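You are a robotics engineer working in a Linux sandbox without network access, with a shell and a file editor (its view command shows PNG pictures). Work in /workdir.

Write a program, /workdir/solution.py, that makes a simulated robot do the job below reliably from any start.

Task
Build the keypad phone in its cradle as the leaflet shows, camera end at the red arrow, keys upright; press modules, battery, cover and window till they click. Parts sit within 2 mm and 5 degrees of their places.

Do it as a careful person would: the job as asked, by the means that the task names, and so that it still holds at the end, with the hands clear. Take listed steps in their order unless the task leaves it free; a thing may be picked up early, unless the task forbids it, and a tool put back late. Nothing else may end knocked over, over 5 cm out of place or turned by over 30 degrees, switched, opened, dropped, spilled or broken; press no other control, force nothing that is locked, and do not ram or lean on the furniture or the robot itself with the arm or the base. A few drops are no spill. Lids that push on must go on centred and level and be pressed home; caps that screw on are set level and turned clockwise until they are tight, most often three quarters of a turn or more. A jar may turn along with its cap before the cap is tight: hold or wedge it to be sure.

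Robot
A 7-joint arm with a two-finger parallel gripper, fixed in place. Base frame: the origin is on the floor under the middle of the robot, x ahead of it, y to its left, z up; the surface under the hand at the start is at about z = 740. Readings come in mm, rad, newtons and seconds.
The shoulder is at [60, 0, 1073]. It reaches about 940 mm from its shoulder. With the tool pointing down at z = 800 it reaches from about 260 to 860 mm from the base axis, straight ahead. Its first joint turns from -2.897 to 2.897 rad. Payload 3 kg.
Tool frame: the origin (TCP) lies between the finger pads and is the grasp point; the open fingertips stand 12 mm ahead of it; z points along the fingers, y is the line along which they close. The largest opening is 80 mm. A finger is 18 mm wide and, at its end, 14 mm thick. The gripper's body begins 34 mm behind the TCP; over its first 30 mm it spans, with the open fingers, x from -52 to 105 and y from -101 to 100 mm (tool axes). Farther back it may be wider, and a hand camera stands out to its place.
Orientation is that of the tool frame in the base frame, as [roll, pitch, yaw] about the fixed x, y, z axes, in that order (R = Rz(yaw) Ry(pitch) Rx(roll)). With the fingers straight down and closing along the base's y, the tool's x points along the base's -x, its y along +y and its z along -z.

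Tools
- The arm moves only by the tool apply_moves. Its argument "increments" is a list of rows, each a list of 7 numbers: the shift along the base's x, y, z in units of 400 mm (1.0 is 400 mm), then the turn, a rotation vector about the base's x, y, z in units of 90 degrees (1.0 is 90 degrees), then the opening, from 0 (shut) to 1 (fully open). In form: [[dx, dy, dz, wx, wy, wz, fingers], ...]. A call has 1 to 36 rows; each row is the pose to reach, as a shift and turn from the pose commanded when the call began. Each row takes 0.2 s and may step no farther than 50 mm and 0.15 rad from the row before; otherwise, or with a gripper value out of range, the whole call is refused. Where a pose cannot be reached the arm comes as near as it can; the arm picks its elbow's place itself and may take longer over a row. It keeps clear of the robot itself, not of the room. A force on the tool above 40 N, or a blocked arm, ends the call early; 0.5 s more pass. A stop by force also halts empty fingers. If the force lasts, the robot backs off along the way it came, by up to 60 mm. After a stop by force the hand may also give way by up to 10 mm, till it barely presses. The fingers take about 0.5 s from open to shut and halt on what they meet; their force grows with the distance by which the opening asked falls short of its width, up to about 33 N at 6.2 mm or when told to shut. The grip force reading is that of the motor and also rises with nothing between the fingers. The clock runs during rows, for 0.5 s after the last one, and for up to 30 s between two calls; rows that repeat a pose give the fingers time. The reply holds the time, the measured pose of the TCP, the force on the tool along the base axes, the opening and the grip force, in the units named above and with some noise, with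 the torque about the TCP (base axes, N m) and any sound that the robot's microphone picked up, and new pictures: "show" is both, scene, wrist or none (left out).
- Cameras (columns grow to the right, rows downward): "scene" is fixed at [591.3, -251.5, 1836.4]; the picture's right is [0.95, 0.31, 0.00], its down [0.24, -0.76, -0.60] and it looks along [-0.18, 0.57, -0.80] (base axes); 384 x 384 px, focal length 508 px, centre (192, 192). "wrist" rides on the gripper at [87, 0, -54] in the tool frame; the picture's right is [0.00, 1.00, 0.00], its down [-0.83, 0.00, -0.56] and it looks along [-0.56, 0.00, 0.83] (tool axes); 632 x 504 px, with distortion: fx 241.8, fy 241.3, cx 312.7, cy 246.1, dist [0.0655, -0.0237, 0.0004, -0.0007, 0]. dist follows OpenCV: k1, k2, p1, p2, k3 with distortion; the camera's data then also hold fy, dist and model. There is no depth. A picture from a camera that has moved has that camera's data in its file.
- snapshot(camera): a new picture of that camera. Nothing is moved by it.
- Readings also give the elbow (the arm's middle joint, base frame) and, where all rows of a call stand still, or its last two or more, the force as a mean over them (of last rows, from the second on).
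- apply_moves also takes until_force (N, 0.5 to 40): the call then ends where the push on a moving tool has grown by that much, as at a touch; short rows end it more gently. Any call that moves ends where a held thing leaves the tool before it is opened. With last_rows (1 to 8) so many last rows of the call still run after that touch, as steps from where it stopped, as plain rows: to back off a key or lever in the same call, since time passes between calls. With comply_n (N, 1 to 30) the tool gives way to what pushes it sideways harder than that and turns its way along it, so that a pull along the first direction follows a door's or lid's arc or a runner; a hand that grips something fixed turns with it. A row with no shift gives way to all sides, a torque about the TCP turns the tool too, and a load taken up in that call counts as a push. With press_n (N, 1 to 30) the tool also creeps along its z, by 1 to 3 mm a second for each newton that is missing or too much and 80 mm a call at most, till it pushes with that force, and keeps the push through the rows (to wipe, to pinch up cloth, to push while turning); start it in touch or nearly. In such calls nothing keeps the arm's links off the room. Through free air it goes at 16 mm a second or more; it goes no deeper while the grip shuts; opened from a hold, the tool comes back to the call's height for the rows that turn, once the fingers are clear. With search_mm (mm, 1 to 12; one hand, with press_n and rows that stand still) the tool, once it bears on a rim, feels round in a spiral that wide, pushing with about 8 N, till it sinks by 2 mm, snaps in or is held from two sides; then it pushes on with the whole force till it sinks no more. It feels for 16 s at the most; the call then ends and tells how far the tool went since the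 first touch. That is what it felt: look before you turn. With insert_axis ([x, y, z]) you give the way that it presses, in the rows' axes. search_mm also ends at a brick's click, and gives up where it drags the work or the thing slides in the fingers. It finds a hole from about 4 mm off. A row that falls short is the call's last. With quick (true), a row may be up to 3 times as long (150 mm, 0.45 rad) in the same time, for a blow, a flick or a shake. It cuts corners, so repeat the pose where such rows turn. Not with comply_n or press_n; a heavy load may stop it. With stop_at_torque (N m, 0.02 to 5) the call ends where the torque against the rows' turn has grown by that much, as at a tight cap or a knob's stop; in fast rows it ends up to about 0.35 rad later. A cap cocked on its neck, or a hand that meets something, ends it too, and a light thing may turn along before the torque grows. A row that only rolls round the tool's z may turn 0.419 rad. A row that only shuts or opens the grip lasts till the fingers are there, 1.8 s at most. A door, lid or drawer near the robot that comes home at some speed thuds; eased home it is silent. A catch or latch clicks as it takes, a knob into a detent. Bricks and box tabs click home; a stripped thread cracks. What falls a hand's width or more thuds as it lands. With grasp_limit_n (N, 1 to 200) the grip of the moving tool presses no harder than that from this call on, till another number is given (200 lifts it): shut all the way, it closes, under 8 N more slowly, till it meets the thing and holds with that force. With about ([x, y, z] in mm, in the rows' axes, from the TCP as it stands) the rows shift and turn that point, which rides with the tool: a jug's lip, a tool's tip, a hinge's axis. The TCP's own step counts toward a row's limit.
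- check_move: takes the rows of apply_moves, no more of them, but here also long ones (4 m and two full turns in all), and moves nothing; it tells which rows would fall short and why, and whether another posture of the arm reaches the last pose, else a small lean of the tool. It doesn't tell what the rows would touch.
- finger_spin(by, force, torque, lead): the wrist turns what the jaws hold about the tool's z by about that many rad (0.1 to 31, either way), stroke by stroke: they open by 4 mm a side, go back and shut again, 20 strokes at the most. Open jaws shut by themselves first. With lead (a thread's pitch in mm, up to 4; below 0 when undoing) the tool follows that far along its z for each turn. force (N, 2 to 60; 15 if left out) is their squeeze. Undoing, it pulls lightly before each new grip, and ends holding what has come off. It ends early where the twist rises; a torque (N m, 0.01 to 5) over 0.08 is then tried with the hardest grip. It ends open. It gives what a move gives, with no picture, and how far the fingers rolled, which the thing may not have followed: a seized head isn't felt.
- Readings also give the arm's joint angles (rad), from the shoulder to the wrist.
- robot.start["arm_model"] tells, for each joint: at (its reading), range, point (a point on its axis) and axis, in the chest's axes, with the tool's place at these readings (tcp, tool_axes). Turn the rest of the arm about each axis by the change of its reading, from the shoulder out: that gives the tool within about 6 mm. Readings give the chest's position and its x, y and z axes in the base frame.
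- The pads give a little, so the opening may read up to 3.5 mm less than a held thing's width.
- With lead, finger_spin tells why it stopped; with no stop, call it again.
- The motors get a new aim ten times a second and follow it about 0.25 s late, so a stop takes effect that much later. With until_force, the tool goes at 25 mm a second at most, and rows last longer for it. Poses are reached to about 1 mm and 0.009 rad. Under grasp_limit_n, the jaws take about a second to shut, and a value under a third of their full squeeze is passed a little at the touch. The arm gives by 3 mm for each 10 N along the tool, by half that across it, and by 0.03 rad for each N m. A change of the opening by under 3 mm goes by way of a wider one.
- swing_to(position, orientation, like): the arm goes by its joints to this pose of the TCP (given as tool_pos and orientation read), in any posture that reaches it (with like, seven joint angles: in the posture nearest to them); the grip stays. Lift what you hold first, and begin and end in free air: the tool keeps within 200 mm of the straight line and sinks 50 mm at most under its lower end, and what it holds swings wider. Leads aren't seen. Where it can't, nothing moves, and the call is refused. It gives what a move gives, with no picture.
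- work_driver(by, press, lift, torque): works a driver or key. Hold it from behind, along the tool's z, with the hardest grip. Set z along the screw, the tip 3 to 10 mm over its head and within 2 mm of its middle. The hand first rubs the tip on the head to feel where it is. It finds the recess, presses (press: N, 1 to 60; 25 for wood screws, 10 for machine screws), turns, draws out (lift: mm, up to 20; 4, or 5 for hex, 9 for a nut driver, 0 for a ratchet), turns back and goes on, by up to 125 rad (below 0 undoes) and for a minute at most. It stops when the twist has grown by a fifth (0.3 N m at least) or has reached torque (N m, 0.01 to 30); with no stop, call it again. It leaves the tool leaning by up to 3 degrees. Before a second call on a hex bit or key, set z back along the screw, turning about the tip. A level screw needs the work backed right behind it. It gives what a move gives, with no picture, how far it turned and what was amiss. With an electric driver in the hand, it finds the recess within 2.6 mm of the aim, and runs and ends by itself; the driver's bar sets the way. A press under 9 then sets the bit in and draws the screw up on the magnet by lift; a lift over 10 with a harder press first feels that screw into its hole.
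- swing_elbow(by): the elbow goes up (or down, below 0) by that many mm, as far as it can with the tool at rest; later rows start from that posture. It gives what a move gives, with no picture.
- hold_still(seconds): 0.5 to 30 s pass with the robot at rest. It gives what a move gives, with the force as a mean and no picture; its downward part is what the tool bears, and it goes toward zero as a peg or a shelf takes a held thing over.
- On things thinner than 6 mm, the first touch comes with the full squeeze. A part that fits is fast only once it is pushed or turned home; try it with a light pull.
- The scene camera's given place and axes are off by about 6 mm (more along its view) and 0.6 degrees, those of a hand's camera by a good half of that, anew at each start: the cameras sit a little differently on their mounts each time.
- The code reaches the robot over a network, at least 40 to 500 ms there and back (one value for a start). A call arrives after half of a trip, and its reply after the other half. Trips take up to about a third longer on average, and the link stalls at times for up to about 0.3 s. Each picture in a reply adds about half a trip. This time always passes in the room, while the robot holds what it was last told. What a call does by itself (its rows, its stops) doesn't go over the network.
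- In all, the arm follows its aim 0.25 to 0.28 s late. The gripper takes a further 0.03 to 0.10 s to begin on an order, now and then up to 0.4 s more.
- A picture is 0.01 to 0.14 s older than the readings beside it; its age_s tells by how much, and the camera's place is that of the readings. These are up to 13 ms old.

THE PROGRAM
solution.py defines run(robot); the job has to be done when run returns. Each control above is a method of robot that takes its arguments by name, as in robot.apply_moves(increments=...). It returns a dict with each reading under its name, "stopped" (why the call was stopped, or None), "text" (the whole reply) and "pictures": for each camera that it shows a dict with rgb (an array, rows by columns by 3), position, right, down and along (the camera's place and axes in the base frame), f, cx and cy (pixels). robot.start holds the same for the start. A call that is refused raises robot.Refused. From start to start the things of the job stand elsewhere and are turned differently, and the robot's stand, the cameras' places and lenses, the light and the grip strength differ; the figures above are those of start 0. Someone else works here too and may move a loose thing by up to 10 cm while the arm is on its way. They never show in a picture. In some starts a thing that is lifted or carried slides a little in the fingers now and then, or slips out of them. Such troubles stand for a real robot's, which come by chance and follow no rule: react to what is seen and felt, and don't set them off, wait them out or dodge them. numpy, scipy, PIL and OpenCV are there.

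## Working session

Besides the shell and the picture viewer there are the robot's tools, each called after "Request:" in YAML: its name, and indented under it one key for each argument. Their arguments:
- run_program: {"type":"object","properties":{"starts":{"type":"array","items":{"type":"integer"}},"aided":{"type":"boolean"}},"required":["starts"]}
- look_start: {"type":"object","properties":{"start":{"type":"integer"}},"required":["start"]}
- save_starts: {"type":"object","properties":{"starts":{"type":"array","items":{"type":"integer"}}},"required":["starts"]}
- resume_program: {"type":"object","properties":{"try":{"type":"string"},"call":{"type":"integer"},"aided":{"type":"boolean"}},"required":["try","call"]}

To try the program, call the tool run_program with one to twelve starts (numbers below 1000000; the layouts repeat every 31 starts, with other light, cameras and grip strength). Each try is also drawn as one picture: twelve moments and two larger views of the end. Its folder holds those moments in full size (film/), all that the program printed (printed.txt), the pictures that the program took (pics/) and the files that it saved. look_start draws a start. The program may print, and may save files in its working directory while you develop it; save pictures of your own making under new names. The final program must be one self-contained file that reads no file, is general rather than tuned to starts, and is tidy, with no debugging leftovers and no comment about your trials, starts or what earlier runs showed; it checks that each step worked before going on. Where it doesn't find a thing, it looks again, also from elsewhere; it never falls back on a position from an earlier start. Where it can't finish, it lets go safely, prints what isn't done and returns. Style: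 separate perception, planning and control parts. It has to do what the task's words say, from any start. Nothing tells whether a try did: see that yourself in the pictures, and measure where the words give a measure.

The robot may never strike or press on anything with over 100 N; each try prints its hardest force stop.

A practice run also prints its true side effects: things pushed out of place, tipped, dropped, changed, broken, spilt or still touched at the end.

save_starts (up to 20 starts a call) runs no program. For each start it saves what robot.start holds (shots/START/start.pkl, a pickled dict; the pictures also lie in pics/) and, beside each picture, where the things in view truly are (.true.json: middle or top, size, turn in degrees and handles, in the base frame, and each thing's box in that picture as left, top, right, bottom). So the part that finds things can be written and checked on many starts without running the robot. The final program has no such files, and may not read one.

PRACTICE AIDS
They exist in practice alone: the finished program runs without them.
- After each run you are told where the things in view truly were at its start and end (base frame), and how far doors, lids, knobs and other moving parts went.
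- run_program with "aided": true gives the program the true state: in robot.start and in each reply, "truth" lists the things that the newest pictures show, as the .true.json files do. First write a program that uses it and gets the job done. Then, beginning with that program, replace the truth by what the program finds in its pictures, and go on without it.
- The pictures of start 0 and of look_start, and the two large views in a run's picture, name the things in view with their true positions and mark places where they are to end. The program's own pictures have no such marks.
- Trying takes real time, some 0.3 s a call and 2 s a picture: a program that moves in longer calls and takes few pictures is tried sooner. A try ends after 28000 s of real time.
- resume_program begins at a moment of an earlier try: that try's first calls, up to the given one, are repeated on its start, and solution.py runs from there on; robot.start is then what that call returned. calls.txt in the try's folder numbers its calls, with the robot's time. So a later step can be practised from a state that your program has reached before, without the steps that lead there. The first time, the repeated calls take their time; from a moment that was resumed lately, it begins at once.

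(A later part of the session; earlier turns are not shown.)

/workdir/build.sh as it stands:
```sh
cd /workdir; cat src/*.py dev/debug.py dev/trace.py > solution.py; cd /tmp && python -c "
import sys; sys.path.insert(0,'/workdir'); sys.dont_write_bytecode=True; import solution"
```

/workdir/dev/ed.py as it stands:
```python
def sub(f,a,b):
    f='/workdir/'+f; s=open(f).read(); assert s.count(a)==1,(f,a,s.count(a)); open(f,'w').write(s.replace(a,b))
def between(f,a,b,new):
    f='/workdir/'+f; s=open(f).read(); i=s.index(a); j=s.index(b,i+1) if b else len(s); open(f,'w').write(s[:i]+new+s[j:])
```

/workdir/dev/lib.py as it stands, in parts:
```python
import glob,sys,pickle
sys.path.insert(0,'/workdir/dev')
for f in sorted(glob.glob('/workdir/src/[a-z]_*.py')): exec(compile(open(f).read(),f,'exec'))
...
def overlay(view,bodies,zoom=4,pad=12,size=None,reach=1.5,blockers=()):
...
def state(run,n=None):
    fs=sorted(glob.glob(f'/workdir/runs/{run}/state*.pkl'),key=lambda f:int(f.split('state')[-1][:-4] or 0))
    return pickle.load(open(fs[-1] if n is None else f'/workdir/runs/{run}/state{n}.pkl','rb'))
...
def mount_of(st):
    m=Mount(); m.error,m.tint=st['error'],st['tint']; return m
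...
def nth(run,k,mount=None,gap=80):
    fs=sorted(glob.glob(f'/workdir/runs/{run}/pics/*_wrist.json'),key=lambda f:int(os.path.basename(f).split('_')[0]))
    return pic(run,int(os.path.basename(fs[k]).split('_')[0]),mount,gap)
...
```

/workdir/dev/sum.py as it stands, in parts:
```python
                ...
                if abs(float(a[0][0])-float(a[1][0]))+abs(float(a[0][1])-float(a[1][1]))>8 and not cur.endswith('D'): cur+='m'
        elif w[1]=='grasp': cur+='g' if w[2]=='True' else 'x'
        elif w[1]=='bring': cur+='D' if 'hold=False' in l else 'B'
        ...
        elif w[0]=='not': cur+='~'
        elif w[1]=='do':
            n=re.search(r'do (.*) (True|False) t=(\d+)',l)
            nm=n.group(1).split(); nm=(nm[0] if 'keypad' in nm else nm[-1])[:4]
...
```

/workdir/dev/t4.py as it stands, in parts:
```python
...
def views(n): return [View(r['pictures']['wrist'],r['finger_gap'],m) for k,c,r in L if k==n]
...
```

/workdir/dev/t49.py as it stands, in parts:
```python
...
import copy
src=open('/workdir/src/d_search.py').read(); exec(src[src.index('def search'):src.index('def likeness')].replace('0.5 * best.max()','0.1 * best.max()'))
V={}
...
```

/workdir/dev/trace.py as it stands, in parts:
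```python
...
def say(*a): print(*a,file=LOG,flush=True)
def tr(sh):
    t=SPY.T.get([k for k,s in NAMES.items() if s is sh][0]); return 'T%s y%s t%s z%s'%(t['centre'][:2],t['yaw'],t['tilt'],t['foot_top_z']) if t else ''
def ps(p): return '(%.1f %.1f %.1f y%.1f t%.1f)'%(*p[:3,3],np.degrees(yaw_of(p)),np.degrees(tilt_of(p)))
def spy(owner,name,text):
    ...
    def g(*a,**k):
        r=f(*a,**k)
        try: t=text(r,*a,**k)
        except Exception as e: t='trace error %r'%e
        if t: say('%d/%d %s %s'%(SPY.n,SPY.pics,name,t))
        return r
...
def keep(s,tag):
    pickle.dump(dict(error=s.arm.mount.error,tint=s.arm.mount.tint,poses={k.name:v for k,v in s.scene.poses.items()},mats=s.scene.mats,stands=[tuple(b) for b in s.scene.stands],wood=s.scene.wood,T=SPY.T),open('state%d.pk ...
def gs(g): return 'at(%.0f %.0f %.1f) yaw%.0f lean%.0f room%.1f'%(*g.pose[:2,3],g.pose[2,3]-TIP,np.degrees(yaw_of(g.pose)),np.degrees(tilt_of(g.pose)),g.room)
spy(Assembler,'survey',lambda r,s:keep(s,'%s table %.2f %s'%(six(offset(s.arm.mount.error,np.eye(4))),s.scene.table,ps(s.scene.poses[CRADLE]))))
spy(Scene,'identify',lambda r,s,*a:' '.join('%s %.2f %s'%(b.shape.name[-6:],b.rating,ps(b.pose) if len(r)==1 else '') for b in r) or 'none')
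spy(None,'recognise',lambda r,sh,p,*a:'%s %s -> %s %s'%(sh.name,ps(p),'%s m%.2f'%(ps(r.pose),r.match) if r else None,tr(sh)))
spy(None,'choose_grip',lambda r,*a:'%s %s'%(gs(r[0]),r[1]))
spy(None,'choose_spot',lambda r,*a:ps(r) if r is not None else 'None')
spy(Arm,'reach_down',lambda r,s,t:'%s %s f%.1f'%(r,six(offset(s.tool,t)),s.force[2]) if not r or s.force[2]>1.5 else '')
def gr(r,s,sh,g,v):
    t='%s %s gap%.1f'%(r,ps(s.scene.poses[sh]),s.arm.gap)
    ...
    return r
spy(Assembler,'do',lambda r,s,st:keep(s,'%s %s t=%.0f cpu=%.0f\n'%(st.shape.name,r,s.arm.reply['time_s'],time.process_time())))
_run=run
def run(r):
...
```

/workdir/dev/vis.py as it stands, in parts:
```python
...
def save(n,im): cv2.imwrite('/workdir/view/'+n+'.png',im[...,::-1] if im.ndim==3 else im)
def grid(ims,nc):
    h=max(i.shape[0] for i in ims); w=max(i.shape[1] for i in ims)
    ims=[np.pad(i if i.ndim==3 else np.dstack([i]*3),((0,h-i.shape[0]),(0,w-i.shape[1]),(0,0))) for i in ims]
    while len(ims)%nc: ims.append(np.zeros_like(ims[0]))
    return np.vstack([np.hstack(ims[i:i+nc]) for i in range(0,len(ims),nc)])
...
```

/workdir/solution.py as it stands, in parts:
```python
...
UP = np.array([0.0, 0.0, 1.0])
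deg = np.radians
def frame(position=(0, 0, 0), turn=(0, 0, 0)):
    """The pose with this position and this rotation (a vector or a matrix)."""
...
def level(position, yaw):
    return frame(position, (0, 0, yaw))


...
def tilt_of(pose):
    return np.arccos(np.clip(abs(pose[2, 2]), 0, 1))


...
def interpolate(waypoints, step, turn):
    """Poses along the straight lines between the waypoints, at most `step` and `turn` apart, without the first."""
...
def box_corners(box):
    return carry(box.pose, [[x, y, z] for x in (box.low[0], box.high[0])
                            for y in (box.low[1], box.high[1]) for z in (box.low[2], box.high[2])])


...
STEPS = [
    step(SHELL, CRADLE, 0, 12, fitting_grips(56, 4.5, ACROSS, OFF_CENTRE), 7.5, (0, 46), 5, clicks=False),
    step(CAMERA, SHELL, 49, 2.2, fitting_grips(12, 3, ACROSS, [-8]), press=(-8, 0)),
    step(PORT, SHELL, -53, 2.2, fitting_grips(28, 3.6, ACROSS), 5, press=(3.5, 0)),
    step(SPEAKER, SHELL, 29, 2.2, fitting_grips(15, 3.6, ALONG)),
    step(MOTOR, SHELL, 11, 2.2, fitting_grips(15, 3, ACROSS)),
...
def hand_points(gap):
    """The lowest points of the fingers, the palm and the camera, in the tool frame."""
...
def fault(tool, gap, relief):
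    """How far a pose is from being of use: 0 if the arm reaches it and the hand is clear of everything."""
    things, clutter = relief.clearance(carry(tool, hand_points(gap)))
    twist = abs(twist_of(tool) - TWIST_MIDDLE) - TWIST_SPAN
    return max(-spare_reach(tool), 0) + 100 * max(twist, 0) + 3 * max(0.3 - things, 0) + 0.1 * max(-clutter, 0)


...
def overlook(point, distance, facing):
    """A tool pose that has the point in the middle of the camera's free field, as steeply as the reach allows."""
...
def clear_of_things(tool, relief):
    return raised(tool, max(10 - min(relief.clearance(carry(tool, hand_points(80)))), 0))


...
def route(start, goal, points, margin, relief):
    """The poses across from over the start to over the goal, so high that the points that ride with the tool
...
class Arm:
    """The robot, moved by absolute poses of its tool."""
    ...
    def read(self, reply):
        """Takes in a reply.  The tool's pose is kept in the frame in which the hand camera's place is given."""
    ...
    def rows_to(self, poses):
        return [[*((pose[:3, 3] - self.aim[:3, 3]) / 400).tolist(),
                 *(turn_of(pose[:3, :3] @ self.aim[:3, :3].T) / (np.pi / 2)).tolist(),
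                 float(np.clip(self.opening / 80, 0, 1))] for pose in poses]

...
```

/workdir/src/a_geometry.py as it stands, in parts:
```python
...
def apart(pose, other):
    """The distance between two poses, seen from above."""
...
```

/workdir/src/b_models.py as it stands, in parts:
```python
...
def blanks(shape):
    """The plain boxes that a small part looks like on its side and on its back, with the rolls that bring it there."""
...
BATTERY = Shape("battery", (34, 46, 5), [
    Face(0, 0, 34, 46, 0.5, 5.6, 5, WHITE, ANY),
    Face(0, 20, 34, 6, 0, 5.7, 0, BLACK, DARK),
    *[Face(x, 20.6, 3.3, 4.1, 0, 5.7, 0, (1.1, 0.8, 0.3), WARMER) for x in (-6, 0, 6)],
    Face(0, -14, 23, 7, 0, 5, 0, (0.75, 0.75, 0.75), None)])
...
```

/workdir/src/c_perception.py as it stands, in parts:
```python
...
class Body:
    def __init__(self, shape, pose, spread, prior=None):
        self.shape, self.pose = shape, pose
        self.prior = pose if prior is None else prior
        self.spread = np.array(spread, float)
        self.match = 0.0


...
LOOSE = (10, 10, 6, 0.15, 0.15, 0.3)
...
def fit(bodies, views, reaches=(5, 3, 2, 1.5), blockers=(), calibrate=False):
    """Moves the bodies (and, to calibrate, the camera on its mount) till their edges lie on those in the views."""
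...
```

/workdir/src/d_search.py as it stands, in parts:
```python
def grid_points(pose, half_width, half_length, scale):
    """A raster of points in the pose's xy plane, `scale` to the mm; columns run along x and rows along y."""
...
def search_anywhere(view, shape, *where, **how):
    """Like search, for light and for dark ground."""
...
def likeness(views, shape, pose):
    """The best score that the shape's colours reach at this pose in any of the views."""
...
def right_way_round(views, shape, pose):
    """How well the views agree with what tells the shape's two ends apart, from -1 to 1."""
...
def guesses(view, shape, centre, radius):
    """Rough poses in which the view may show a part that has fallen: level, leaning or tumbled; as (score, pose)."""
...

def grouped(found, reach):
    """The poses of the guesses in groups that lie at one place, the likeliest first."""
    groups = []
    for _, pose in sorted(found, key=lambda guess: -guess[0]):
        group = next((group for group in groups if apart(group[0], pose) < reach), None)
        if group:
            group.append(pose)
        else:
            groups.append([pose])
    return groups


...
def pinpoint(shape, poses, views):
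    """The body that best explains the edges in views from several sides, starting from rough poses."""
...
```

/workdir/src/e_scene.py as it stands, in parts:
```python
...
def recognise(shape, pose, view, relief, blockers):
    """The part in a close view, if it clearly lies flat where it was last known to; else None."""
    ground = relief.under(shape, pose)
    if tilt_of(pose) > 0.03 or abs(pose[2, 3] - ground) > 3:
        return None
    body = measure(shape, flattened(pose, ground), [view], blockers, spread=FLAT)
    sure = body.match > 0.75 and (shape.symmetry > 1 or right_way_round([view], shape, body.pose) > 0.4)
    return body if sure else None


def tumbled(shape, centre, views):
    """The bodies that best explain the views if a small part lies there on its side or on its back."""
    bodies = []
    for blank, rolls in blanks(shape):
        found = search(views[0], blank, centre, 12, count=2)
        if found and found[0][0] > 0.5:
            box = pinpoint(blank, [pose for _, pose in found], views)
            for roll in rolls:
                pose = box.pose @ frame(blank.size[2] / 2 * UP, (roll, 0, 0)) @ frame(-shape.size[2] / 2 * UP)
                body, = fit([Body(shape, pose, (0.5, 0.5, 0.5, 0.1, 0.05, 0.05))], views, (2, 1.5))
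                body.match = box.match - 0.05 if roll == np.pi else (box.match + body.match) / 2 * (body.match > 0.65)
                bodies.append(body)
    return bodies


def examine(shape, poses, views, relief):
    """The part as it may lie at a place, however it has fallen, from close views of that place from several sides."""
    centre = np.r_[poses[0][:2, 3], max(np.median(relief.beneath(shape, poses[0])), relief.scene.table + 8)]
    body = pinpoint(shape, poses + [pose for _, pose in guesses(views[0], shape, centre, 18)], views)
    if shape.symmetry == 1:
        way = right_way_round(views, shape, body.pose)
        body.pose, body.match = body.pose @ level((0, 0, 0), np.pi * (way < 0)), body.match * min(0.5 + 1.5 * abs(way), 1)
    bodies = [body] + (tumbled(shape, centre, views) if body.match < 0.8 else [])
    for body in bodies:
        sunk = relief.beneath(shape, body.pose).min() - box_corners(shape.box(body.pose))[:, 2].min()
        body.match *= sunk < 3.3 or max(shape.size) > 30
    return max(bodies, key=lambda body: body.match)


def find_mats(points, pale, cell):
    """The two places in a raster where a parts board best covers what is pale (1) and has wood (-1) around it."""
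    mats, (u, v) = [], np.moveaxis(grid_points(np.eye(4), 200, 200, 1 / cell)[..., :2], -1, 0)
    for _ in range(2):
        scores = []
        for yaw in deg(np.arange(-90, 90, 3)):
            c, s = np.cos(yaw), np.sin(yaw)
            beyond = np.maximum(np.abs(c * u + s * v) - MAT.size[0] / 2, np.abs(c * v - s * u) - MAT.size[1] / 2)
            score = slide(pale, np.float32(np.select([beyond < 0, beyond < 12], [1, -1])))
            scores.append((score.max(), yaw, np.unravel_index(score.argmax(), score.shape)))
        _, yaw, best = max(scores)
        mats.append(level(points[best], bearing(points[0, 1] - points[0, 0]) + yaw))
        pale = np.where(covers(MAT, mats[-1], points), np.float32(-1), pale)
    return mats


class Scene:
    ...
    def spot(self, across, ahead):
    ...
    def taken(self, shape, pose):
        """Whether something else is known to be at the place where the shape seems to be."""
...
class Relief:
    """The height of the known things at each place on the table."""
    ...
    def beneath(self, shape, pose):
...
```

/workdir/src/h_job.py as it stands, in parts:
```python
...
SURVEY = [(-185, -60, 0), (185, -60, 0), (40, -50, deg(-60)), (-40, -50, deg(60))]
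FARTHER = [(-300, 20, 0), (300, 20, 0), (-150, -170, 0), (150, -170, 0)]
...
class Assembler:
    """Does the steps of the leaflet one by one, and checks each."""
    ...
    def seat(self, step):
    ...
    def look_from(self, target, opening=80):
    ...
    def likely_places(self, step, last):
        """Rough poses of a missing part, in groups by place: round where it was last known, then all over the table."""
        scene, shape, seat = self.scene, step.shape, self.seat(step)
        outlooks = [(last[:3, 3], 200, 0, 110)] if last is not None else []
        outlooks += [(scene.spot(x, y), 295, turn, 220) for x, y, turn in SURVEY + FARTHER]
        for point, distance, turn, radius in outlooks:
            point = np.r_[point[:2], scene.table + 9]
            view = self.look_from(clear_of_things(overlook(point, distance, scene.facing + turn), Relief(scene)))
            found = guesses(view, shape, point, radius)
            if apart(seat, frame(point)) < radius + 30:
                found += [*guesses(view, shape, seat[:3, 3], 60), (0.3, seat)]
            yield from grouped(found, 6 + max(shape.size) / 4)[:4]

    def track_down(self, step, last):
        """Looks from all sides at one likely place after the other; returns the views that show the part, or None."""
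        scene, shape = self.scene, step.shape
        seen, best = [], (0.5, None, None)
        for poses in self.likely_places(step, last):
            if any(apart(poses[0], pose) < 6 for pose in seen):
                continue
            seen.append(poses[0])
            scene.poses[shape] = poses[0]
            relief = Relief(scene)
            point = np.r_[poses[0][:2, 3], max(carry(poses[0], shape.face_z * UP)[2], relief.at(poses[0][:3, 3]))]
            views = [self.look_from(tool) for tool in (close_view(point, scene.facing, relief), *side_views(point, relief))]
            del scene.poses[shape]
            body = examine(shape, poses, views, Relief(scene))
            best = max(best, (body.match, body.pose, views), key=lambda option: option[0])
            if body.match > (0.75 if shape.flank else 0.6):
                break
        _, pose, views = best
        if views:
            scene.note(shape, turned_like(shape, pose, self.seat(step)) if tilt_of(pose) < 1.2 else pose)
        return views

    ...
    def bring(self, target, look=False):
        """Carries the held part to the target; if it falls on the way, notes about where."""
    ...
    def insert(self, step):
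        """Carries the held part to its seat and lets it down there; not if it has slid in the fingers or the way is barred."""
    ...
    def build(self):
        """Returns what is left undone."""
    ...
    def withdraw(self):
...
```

```bash
cd /workdir && cat > /tmp/ed7.py <<'E'
import sys; sys.path.insert(0,'/workdir/dev')
from ed import *
f='src/e_scene.py'
sub(f,"(shape.symmetry > 1 or right_way_round([view], shape, body.pose) > 0.4)","(not shape.legend or right_way_round([view], shape, body.pose) > 0.4)")
between(f,'def tumbled(','def find_mats','''def tumbled(shape, centre, views):
    """The bodies that best explain the views if a small part lies there on its side or on its back."""
    bodies = []
    for blank, rolls in blanks(shape):
        found = search_anywhere(views[0], blank, centre, 12, count=1)
        if found:
            box = pinpoint(blank, [pose for _, pose in found], views)
            for roll in rolls:
                pose = box.pose @ frame(blank.size[2] / 2 * UP, (roll, 0, 0)) @ frame(-shape.size[2] / 2 * UP)
                body, = fit([Body(shape, pose, (0.5, 0.5, 0.5, 0.1, 0.05, 0.05))], views, (2, 1.5))
                if roll == np.pi:
                    body.rating = np.sqrt(box.match * likeness(views, blank, box.pose)) - 0.12
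                else:
                    body.rating = np.sqrt((box.match + body.match) / 2 * likeness(views, shape, body.pose))
                bodies.append(body)
    return bodies


def examine(shape, poses, views, relief):
    """The part as it may lie at a place, however it has fallen, from close views of that place from several sides."""
    centre = np.r_[poses[0][:2, 3], max(np.median(relief.beneath(shape, poses[0])), relief.scene.table + 8)]
    body = pinpoint(shape, poses + [pose for _, pose in guesses(views[0], shape, centre, 18)], views)
    if shape.flank:
        body.rating = np.sqrt(body.match * likeness(views, shape, body.pose))
        bodies = [body] + (tumbled(shape, centre, views) if body.rating < 0.82 else [])
        for body in bodies:
            body.rating *= box_corners(shape.box(body.pose))[:, 2].min() > relief.beneath(shape, body.pose).min() - 3.6
        return max(bodies, key=lambda body: body.rating)
    if shape.legend:
        way = right_way_round(views, shape, body.pose)
        body.pose, body.match = body.pose @ level((0, 0, 0), np.pi * (way < 0)), body.match * min(0.5 + 1.5 * abs(way), 1)
    else:
        body = pinpoint(shape, [body.pose, body.pose @ level((0, 0, 0), np.pi)], views) if body.match < 0.8 else body
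    body.rating = body.match
    return body


''')
sub('src/c_perception.py','self.match = 0.0','self.match = self.rating = 0.0')
f='src/h_job.py'
between(f,'        outlooks = [(last[:3, 3]','    def track_down','''        outlooks = [(last[:3, 3], 200, turn, 110) for turn in deg([0, 60])] if last is not None else []
        outlooks += [(scene.spot(x, y), 295, turn, 200) for x, y, turn in SURVEY + FARTHER]
        for point, distance, turn, radius in outlooks:
            point = np.r_[point[:2], scene.table + 9]
            view = self.look_from(clear_of_things(overlook(point, distance, scene.facing + turn), Relief(scene)))
            found = guesses(view, shape, point, radius)
            if distance > 200:
                yield from grouped([guess for guess in found if not scene.taken(shape, guess[1])], shape)[:2]
            else:
                if apart(seat, frame(point)) < radius + 30:
                    found += [*guesses(view, shape, seat[:3, 3], 60), (0.4, seat)]
                yield from grouped(found, shape)[:3]

''')
sub(f,"best = max(best, (body.match, body.pose, views), key=lambda option: option[0])\n            if body.match > (0.75 if shape.flank else 0.6):","best = max(best, (body.rating, body.pose, views), key=lambda option: option[0])\n            if body.rating > 0.72:")
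sub('src/d_search.py','def grouped(found, reach):','def grouped(found, shape):')
sub('src/d_search.py','apart(group[0], pose) < reach)','apart(group[0], pose) < 6 + max(shape.size) / 4)')
# tracing
f='dev/trace.py'
between(f,"spy(None,'recognise'","spy(None,'choose_grip'","""spy(None,'recognise',lambda r,sh,p,*a:'%s %s -> %s %s'%(sh.name,ps(p),'%s m%.2f'%(ps(r.pose),r.match) if r else None,tr(sh)))
spy(None,'examine',lambda r,sh,p,v,*a:'%s %s %dv -> %s m%.2f r%.2f %s'%(sh.name,ps(p[0]),len(v),ps(r.pose),r.match,r.rating,tr(sh)))
spy(Assembler,'track_down',lambda r,s,st,l:keep(s,'%s'%(ps(s.scene.poses[st.shape]) if r else None)))
spy(Assembler,'push_home',lambda r,s,st,rub:'%s rub=%s'%(st.shape.name,rub))
""")
sub(f,"spy(None,'choose_grip',lambda r,*a:'%s %s'%(gs(r[0]),r[1]))","spy(None,'choose_grip',lambda r,st,p,g,rel,m:'%s %s w%.0f cost%.1f fault%.1f'%(gs(r[0]),r[1],r[0].width,r[0].cost,fault(p@r[0].pose,r[0].width+2*r[0].room,rel)))")
sub(f,"np.degrees(tilt_of(g.pose)),g.room","180-np.degrees(tilt_of(g.pose)),g.room")
between(f,"spy(Assembler,'do'","_run=run","""spy(Assembler,'attempt',lambda r,s,st:keep(s,'%s %s t=%.0f cpu=%.0f\\n'%(st.shape.name,st.shape in s.done,s.arm.reply['time_s'],time.process_time())) if st.shape in s.done or not r or s.attempts[st.shape]>=12 else 'again')
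""")
f='dev/sum.py'
sub(f,"        elif w[1]=='grasp'","        elif w[1]=='examine': cur+='e'\n        elif w[1]=='push_home': cur+='p'\n        elif w[1]=='grasp'")
sub(f,"elif w[1]=='do':","elif w[1]=='attempt' and w[2]!='again':")
sub(f,"r'do (.*)","r'attempt (.*)")
sub(f,"'gi*i')","'gi*pi')")
E
python /tmp/ed7.py; cat > dev/stress.py <<'E'

# development only: makes the first carry of a part end with an opened hand, to exercise the recovery
def _run(r):
    rng=np.random.default_rng(int(r.start['pictures']['scene']['rgb'].sum()))
    A=Assembler(r); arm=A.arm; dropped=set(); move=Arm.move; bring=Assembler.bring
    chosen={s.shape for s in STEPS if rng.random()<DROP_RATE}
    def bad_bring(s,target,look=False):
        sh=s.hold.shape
        if look and sh in chosen and sh not in dropped:
            dropped.add(sh); travel=Assembler.travel
            def bad_travel(s,target,opening=None,look=False):
                Assembler.travel=travel; hold=s.hold
                points=np.vstack([hand_points(round(arm.gap)),grid_points(hold.pose,*(sh.size[:2]/2+4),.25).reshape(-1,3)])
                poses=route(arm.aim,target,points,6,Relief(s.scene,[sh]))
                rows=interpolate([arm.aim,poses[0],poses[0],*poses[3:-1:3],poses[-1],poses[-1],target],25,.13)[:33]
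                k=rng.integers(3,max(len(rows)-1,4)); rows=rows[:k+3]; inc=arm.rows_to(rows); arm.opening=arm.gap+8
                for row in inc[k:]: row[6]=min(arm.opening/80,1)
                arm.read(r.apply_moves(increments=inc)); arm.aim=arm.tool; say('0/0 STRESS',sh.name,k,len(rows)); return False
            Assembler.travel=bad_travel
        return bring(s,target,look)
    Assembler.bring=bad_bring
    left=A.build(); A.withdraw(); print('Not done: '+', '.join(left) if left else 'The phone is assembled.')
E
cat > stress.sh <<'E'
cd /workdir; sh build.sh; echo "DROP_RATE=$1" >> solution.py; cat dev/stress.py >> solution.py
E
sh build.sh; python -m pyflakes solution.py 2>/dev/null | head
```

```text
(no output)
```

Request:
run_program:
  starts: [13,20,22]
  aided: true

```text
start 13: the program ran to its end; ended at 1740 s after 453 calls; force stops 0; side effects: none; picture: runs/023_start13/film.png
truly, at the start (base frame, mm): back shell middle [446.0, 549.0, 751.0], turned -47.0 degrees; main board middle [371.0, 630.0, 756.0], turned -47.0 degrees; number keypad middle [534.0, 264.0, 758.0], turned -38.0 degrees; call keypad middle [609.0, 206.0, 758.0], turned -38.0 degrees; charging port middle [256.0, 475.0, 756.0], turned -47.0 degrees; flat battery middle [329.0, 440.0, 757.0], turned -47.0 degrees; vibration motor middle [208.0, 526.0, 756.0], turned -47.0 degrees; loudspeaker middle [300.0, 516.0, 756.0], turned -47.0 degrees; square camera middle [252.0, 567.0, 756.0], turned -47.0 degrees; display middle [646.0, 278.0, 757.0], turned -38.0 degrees; earpiece middle [698.0, 239.0, 757.0], turned -38.0 degrees; front cover middle [639.0, 399.0, 750.0], turned -38.0 degrees; screen window middle [724.0, 345.0, 755.0], turned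 -38.0 degrees; black audio lead middle [158.0, 695.0, 742.0]; parts board middle [346.0, 547.0, 747.0], turned -47.0 degrees; black audio lead middle [93.0, 761.0, 742.0]
truly, at the end (base frame, mm): back shell middle [523.0, 452.0, 758.0], turned -45.0 degrees; number keypad middle [499.0, 429.0, 766.0], turned -45.0 degrees; call keypad middle [522.0, 451.0, 766.0], turned -45.0 degrees; display middle [543.0, 473.0, 764.0], turned -45.0 degrees; front cover middle [523.0, 452.0, 766.0], turned -46.0 degrees; screen window middle [543.0, 472.0, 770.0], turned -46.0 degrees; parts board middle [346.0, 547.0, 747.0], turned -47.0 degrees; parts board middle [645.0, 298.0, 747.0], turned -38.0 degrees; leaflet middle [668.0, 677.0, 873.0], turned -47.0 degrees
The phone is assembled.

start 20: the program ran to its end; ended at 1129 s after 695 calls; force stops 0; side effects: none; picture: runs/023_start20/film.png
truly, at the start (base frame, mm): back shell middle [466.0, 602.0, 751.0], turned 45.0 degrees; main board middle [333.0, 630.0, 756.0], turned -41.0 degrees; number keypad middle [481.0, 255.0, 758.0], turned -40.0 degrees; call keypad middle [553.0, 194.0, 758.0], turned -40.0 degrees; charging port middle [234.0, 464.0, 756.0], turned -41.0 degrees; flat battery middle [310.0, 437.0, 757.0], turned -41.0 degrees; vibration motor middle [181.0, 510.0, 756.0], turned -41.0 degrees; loudspeaker middle [273.0, 509.0, 756.0], turned -41.0 degrees; square camera middle [221.0, 555.0, 756.0], turned -41.0 degrees; display middle [593.0, 265.0, 757.0], turned -40.0 degrees; earpiece middle [643.0, 223.0, 757.0], turned -40.0 degrees; front cover middle [590.0, 385.0, 750.0], turned -40.0 degrees; screen window middle [673.0, 328.0, 755.0], turned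 -40.0 degrees; parts board middle [316.0, 545.0, 747.0], turned -41.0 degrees; parts board middle [593.0, 284.0, 747.0], turned -40.0 degrees; leaflet middle [682.0, 593.0, 873.0], turned -43.0 degrees
truly, at the end (base frame, mm): back shell middle [488.0, 418.0, 758.0], turned -45.0 degrees; number keypad middle [464.0, 394.0, 766.0], turned -45.0 degrees; call keypad middle [486.0, 416.0, 766.0], turned -45.0 degrees; display middle [508.0, 438.0, 764.0], turned -45.0 degrees; front cover middle [488.0, 418.0, 766.0], turned -45.0 degrees; screen window middle [508.0, 438.0, 770.0], turned -44.0 degrees; parts board middle [593.0, 284.0, 747.0], turned -40.0 degrees; parts board middle [316.0, 545.0, 747.0], turned -41.0 degrees; leaflet middle [682.0, 593.0, 873.0], turned -43.0 degrees
truly, parts that move: light switch rocker turns from -7 (shut) to 7 (open) degrees: 7 at the start, 7 to 7 on the way, 7 at the end
Not done: a click

start 22: the program ran to its end; ended at 1128 s after 458 calls; force stops 1, the hardest at 40 N; side effects: none; picture: runs/023_start22/film.png
truly, at the start (base frame, mm): back shell middle [431.0, 336.0, 746.0], turned -48.0 degrees; main board middle [390.0, 662.0, 756.0], turned -45.0 degrees; number keypad middle [530.0, 288.0, 758.0], turned -48.0 degrees; call keypad middle [593.0, 217.0, 758.0], turned -48.0 degrees; charging port middle [280.0, 504.0, 756.0], turned -45.0 degrees; flat battery middle [354.0, 472.0, 757.0], turned -45.0 degrees; vibration motor middle [230.0, 554.0, 756.0], turned -45.0 degrees; loudspeaker middle [322.0, 546.0, 756.0], turned -45.0 degrees; square camera middle [273.0, 596.0, 756.0], turned -45.0 degrees; display middle [643.0, 281.0, 757.0], turned -48.0 degrees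; earpiece middle [686.0, 232.0, 757.0], turned -48.0 degrees; front cover middle [657.0, 401.0, 750.0], turned -48.0 degrees; screen window middle [731.0, 332.0, 755.0], turned -48.0 degrees; parts board middle [367.0, 579.0, 747.0], turned -45.0 degrees
truly, at the end (base frame, mm): back shell middle [523.0, 453.0, 758.0], turned -45.0 degrees; number keypad middle [500.0, 429.0, 766.0], turned -45.0 degrees; call keypad middle [523.0, 451.0, 766.0], turned -45.0 degrees; display middle [544.0, 473.0, 764.0], turned -45.0 degrees; front cover middle [523.0, 453.0, 766.0], turned -45.0 degrees; screen window middle [544.0, 473.0, 770.0], turned -45.0 degrees; parts board middle [645.0, 301.0, 747.0], turned -48.0 degrees; parts board middle [367.0, 579.0, 747.0], turned -45.0 degrees; leaflet middle [661.0, 687.0, 873.0], turned -41.0 degrees
The phone is assembled.
```

```bash
cd /workdir && python dev/sum.py 023; grep -n "examine\|track_down\|FAILED\|pop" runs/023_start13/log.txt | cut -c1-190 | head -50; echo; grep -n "examine\|track_down\|FAILED\|heard\| attempt" runs/023_start20/log.txt | cut -c1-170 | head -60; echo; grep -n -B6 -A5 "40 N\|too high" runs/023_start22/log.txt | cut -c1-190
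```

```text
13 t=1735 loud:gDei*pi batt:gDeeeeeeeeeeeeeeeeeeeeipi cove:neg*i  => The phone is assembled.
20 t=1098 shel:gLgi moto:g{pop}i*pi batt:ppppgi*pi boar:pppppgDpppppegi disp:pg*i call:ppgi numb:ppgi cove:ppg*i wind:pgi*pi {pop}p*p => Not done: a click
22 t=1122 loud:gF!i*pi batt:gDegDegLgDegLgi*pi disp:neg*i cove:neg*i  => The phone is assembled.
19:57/18 settle FAILED [-0.56 -0.48 -0.32 | 1.6 -0.5 0.3]
44:106/32 bring FAILED hold=False tool (544.6 473.6 812.9 y-45.2 t179.8)
46:111/37 examine loudspeaker (545.2 473.8 749.1 y126.0 t0.0) 4v -> (543.7 474.1 755.9 y-45.6 t0.3) m0.80 r0.84 T[544.0, 473.0] y-45.0 t0 z[755.0, 760.0]
47:111/37 track_down (543.7 474.1 756.5 y-45.6 t0.0)
69:152/51 bring FAILED hold=False tool (509.0 437.1 812.9 y-45.1 t179.8)
71:157/56 examine battery (504.1 438.7 754.3 y-45.0 t0.0) 4v -> (507.7 442.8 756.0 y-43.2 t1.3) m0.52 r0.52 T[504.0, 437.0] y-43.0 t0 z[756.0, 761.0]
72:161/60 examine battery (370.8 465.0 760.6 y140.4 t52.0) 4v -> (361.2 469.7 755.7 y133.8 t57.1) m0.30 r0.30 T[504.0, 437.0] y-43.0 t0 z[756.0, 761.0]
73:165/64 examine battery (400.1 468.1 749.1 y-135.0 t0.0) 4v -> (414.0 484.1 738.2 y-137.1 t4.2) m0.36 r0.36 T[504.0, 437.0] y-43.0 t0 z[756.0, 761.0]
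74:170/69 examine battery (365.1 471.4 760.6 y140.4 t52.0) 4v -> (350.9 472.2 738.3 y133.3 t32.7) m0.24 r0.24 T[504.0, 437.0] y-43.0 t0 z[756.0, 761.0]
75:174/73 examine battery (481.0 543.6 749.1 y-135.0 t0.0) 4v -> (481.0 547.0 739.1 y-137.1 t2.0) m0.28 r0.28 T[504.0, 437.0] y-43.0 t0 z[756.0, 761.0]
76:180/78 examine battery (223.6 563.2 760.6 y43.0 t52.0) 4v -> (228.3 566.1 738.7 y43.2 t2.4) m0.38 r0.38 T[504.0, 437.0] y-43.0 t0 z[756.0, 761.0]
77:185/82 examine battery (749.4 320.2 760.6 y54.6 t52.0) 3v -> (755.0 324.4 765.0 y52.1 t45.4) m0.51 r0.51 T[504.0, 437.0] y-43.0 t0 z[756.0, 761.0]
78:189/86 examine battery (684.6 363.4 760.6 y-116.3 t52.0) 4v -> (690.7 370.5 747.2 y-128.0 t9.9) m0.47 r0.47 T[504.0, 437.0] y-43.0 t0 z[756.0, 761.0]
79:195/91 examine battery (551.7 350.5 760.6 y51.3 t52.0) 4v -> (570.3 354.1 738.8 y52.0 t2.5) m0.41 r0.41 T[504.0, 437.0] y-43.0 t0 z[756.0, 761.0]
80:199/95 examine battery (485.7 539.7 760.6 y-137.0 t52.0) 4v -> (478.8 544.7 738.5 y-136.9 t3.1) m0.31 r0.31 T[504.0, 437.0] y-43.0 t0 z[756.0, 761.0]
81:204/100 examine battery (550.4 358.4 760.6 y51.3 t52.0) 4v -> (571.3 354.1 742.0 y51.5 t6.7) m0.41 r0.41 T[504.0, 437.0] y-43.0 t0 z[756.0, 761.0]
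82:208/104 examine battery (538.4 319.0 749.1 y45.0 t0.0) 4v -> (537.3 311.3 740.5 y52.1 t3.0) m0.40 r0.40 T[504.0, 437.0] y-43.0 t0 z[756.0, 761.0]
83:213/109 examine battery (283.9 618.5 760.6 y43.0 t52.0) 4v -> (303.7 627.8 744.4 y-136.8 t21.1) m0.40 r0.40 T[504.0, 437.0] y-43.0 t0 z[756.0, 761.0]
84:217/113 examine battery (266.0 612.3 760.6 y43.0 t52.0) 4v -> (276.2 612.7 735.5 y42.9 t13.3) m0.37 r0.37 T[504.0, 437.0] y-43.0 t0 z[756.0, 761.0]
85:223/118 examine battery (755.5 364.5 760.6 y148.4 t52.0) 4v -> (748.6 373.3 746.8 y141.9 t4.3) m0.44 r0.44 T[504.0, 437.0] y-43.0 t0 z[756.0, 761.0]
86:227/122 examine battery (684.9 349.4 760.6 y-133.2 t52.0) 4v -> (683.8 377.4 744.2 y52.0 t10.8) m0.45 r0.45 T[504.0, 437.0] y-43.0 t0 z[756.0, 761.0]
87:232/127 examine battery (228.1 553.9 760.6 y43.0 t52.0) 4v -> (224.9 561.2 743.2 y43.0 t12.4) m0.39 r0.39 T[504.0, 437.0] y-43.0 t0 z[756.0, 761.0]
88:236/131 examine battery (278.7 606.7 749.1 y45.0 t0.0) 4v -> (292.4 624.4 742.6 y42.7 t10.8) m0.39 r0.39 T[504.0, 437.0] y-43.0 t0 z[756.0, 761.0]
89:242/136 examine battery (669.8 300.8 760.6 y140.4 t52.0) 4v -> (669.9 313.4 756.7 y142.3 t5.1) m0.40 r0.40 T[504.0, 437.0] y-43.0 t0 z[756.0, 761.0]
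90:246/140 examine battery (555.6 333.4 749.1 y60.0 t0.0) 4v -> (568.4 352.1 739.4 y51.8 t2.5) m0.36 r0.36 T[504.0, 437.0] y-43.0 t0 z[756.0, 761.0]
91:246/140 track_down (507.7 442.8 756.5 y-43.2 t0.0)
115:302/154 settle FAILED [0.29 0.39 -0.03 | 1.6 2.6 0.7]
153:392/180 examine front cover (637.9 398.1 749.1 y-37.5 t0.0) 4v -> (638.5 399.5 745.0 y-37.9 t0.0) m0.86 r0.86 T[639.0, 399.0] y-38.0 t0 z[745.0, 755.0]
154:392/180 track_down (638.5 399.5 745.1 y-37.9 t0.0)

9:32/11 attempt again
18:60/17 attempt back shell True t=148 cpu=46
25:   #78 heard: snap
28:82/23 attempt camera True t=186 cpu=47
38:   #115 heard: snap
42:119/31 attempt charging port True t=244 cpu=48
52:   #145 heard: snap
57:149/39 attempt loudspeaker True t=299 cpu=50
64:   #168 heard: pop
67:   #180 heard: snap
71:184/47 attempt vibration motor True t=356 cpu=52
88:   #263 heard: snap
92:267/55 attempt battery True t=477 cpu=56
109:339/59 bring FAILED hold=False tool (380.8 556.8 817.4 y-132.4 t179.6)
110:339/59 attempt again
121:404/64 examine main board (337.6 629.6 748.7 y-45.0 t0.0) 4v -> (335.6 629.6 754.0 y-40.9 t0.1) m0.82 r0.82 T[334.0, 630.0] y-41.0 t0 z[754.0, 758.0]
122:404/64 track_down (335.6 629.6 753.7 y-40.9 t0.0)
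131:431/69 attempt main board True t=726 cpu=66
138:   #445 heard: snap
141:449/75 attempt earpiece True t=763 cpu=67
150:   #472 heard: snap
154:476/81 attempt display True t=807 cpu=69
168:526/87 attempt call keypad True t=881 cpu=73
181:576/93 attempt number keypad True t=952 cpu=77
192:   #624 heard: snap
196:629/99 attempt front cover True t=1028 cpu=79
207:   #670 heard: snap
211:674/107 attempt screen window True t=1098 cpu=83
213:   #684 heard: pop
216:   #692 heard: snap

37-95/29 recognise loudspeaker (321.5 545.5 753.6 y-45.2 t0.0) -> (321.7 545.7 753.8 y-45.3 t0.0) m0.96 T[322.0, 546.0] y-45.0 t0 z[754.0, 759.0]
38-95/29 choose_grip at(0 0 3.6) yaw-0 lean0 room3.0 True w15 cost0.0 fault0.0
39-99/31 grasp True (321.6 545.6 753.8 y-45.3 t0.0) gap13.9 m0.70 [0.17 -0.15 0.70 | 0.0 -2.4 -0.1] free m0.96 [-0.49 0.01 0.03 | 5.3 1.4 0.4]
40-100/32 slid_pose 0.00 [0.00 0.00 0.00 | 0.0 -0.0 0.0]
41-   base shell m0.89 moved 0.20 -0.07 -0.6
42-107/32 bear_down  f4.3/3 z+3.53 side -0.7 -0.6
43:   #109 stopped in row 2: the force on the tool passed its limit at 40 N (the readings are from after the stop); the commanded pose is now the measured one
44-   base shell m0.96 moved 0.06 0.56 3.0
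45-112/34 inspect [-0.06 0.05 1.32 | 19.3 -1.2 -2.3] m0.91 lift1.48 T[544.0, 473.0] y-45.0 t0 z[755.0, 760.0]
46-   #116 heard: snap
47-116/34 bear_down SNAP f0.0/12 z+1.07 side 0.1 0.1
48-118/34 push_home loudspeaker rub=False
```

```bash
cd /workdir && sed -n '43,86p;205,222p' runs/023_start20/log.txt | cut -c1-150; sed -n '166,169p' runs/023_start20/calls.txt; grep -rh "heard" runs/0*/log.txt | sed 's/.*heard/heard/' | cut -c1-60 | sort | uniq -c
```

```text
120/32 recognise loudspeaker (274.4 508.0 754.7 y-41.1 t0.0) -> (274.4 508.7 753.7 y-41.6 t0.0) m0.94 T[273.0, 509.0] y-41.0 t0 z[754.0, 759.0]
120/32 choose_grip at(0 0 3.6) yaw-0 lean0 room3.0 True w15 cost0.0 fault0.0
127/34 grasp True (274.2 508.5 753.7 y-41.4 t0.0) gap14.2 m0.45 [-0.01 0.02 -0.27 | -0.0 -2.1 1.6] free m1.00 [-0.95 0.00 0.02 | -0.9 5.7 2.9]
128/35 slid_pose 0.00 [0.00 0.00 0.00 | -0.0 -0.0 0.0]
   base shell m0.90 moved -0.04 -0.17 -1.6
135/35 bear_down  f4.7/3 z+2.13 side -0.8 -1.0
   base shell m0.90 moved 0.56 -0.55 0.9
140/37 inspect [0.02 0.50 1.78 | -5.0 -0.1 0.2] m0.91 lift1.82 T[508.0, 438.0] y-45.0 t0 z[755.0, 760.0]
   #145 heard: snap
145/37 bear_down SNAP f0.6/12 z+1.49 side -0.0 -0.2
147/37 push_home loudspeaker rub=False
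   base shell m0.91 moved -0.32 0.10 -2.1
149/39 inspect [-0.08 -0.07 0.35 | -29.5 3.8 7.5] m0.90 lift0.62 T[508.0, 438.0] y-45.0 t0 z[754.0, 759.0]
149/39 attempt loudspeaker True t=299 cpu=50

150/40 recognise vibration motor (181.9 509.0 754.0 y-40.8 t0.0) -> (182.3 509.7 753.7 y-41.1 t0.0) m1.00 T[181.0, 510.0] y-41.0 t0 z[754.0, 759.0]
150/40 choose_grip at(0 -0 3.0) yaw-90 lean0 room3.0 True w15 cost0.0 fault0.0
155/42 grasp True (182.3 509.7 753.7 y-40.9 t0.0) gap14.3 m0.32 [0.00 0.23 -0.11 | -3.6 0.0 0.2] free m0.57 [-0.21 1.46 0.02 | -3.6 7.1 -32.7]
156/43 slid_pose 0.00 [0.00 0.00 0.00 | -0.0 0.0 -0.0]
   base shell m0.89 moved 0.14 -0.00 1.6
   #168 heard: pop
169/43 bear_down  f4.7/3 z+0.39 side -1.0 -1.0
174/45 inspect [0.34 -0.10 1.80 | -9.5 6.5 4.4] m0.89 lift1.89 T[495.0, 425.0] y-45.0 t0 z[755.0, 760.0]
   #180 heard: snap
180/45 bear_down SNAP f0.3/12 z+0.70 side 0.0 0.2
182/45 push_home vibration motor rub=False
184/47 inspect [-0.05 -0.06 0.02 | -70.4 6.4 0.9] m0.98 lift0.35 T[495.0, 425.0] y-45.0 t0 z[754.0, 759.0]
184/47 attempt vibration motor True t=356 cpu=52

195/47 bear_down  f12.5/12 z+0.67 side -2.3 -1.6
196/47 push_home vibration motor rub=False
207/47 bear_down  f14.2/12 z+0.97 side -3.0 -1.8
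208/47 push_home loudspeaker rub=False
220/47 bear_down  f13.1/12 z+0.47 side -0.3 -1.6
221/47 push_home charging port rub=False
232/47 bear_down  f13.7/12 z+0.97 side -1.1 -2.2
233/47 push_home camera rub=False
234/48 recognise battery (310.8 435.9 754.6 y-41.3 t0.1) -> (310.8 436.5 753.7 y-41.3 t0.0) m0.97 T[310.0, 437.0] y-41.0 t0 z[754.0, 759.0]
234/48 choose_grip at(0 0 3.8) yaw-0 lean0 room3.0 True w46 cost0.0 fault0.0
238/50 grasp True (310.8 436.4 753.7 y-41.3 t0.0) gap45.0 m0.66 [-0.13 0.13 0.18 | 0.0 0.8 3.6] free m0.92 [-1.13 -0.00 0.04 | -0.3 14.0 0.2]
239/51 slid_pose 0.00 [0.00 0.00 0.00 | -0.0 -0.0 -0.0]
   base shell m0.89 moved -0.00 -0.04 -1.9
253/51 bear_down  f5.0/3 z+2.34 side -0.8 -1.0
659/103 bear_down  f4.3/3 z+2.14 side -0.6 -0.5
664/105 inspect [0.35 0.03 1.50 | -6.1 0.1 23.5] m0.97 lift1.62 T[508.0, 437.0] y-44.0 t0 z[771.0, 773.0]
   #670 heard: snap
670/105 bear_down SNAP f0.2/12 z+0.92 side -0.2 -0.1
672/105 push_home screen window rub=False
674/107 inspect [-0.05 -0.05 0.13 | -4.9 5.3 28.4] m0.91 lift0.34 T[508.0, 437.0] y-44.0 t0 z[770.0, 771.0]
674/107 attempt screen window True t=1098 cpu=83

   #684 heard: pop
684/107 bear_down  f12.6/12 z-0.03 side -2.4 -3.0
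685/107 push_home screen window rub=False
   #692 heard: snap
692/107 bear_down SNAP f2.6/25 z+0.37 side -0.0 -0.7
694/107 push_home front cover rub=False
166 328.3 s apply_moves
167 329.5 s apply_moves
168 330.7 s apply_moves
169 331.9 s apply_moves
      7 heard: pop
    227 heard: snap
      1 heard: snap / stopped in row 3: the held thing left the tool
```

```bash
cd /workdir/dev && export OMP_NUM_THREADS=1 OPENBLAS_NUM_THREADS=1 && python - <<'E'
from lib import *
run='023_start13'; st=state(run,246); m=mount_of(st); vs=[nth(run,k,m) for k in range(53,57)]
b=Body(BATTERY,level((507.7,442.8,756),deg(-43.2)),LOOSE); t=fit([Body(BATTERY,level((505,437.5,756),deg(-43.2)),LOOSE)],vs,(3,2,1.5))[0]; print(ps(t.pose),t.match)
save('a',grid([overlay(v,[x],size=330) for x in (b,t) for v in vs],4))
E
```

```text
(503.6 437.8 756.2 y-42.8 t1.0) 0.7155963302752294
```

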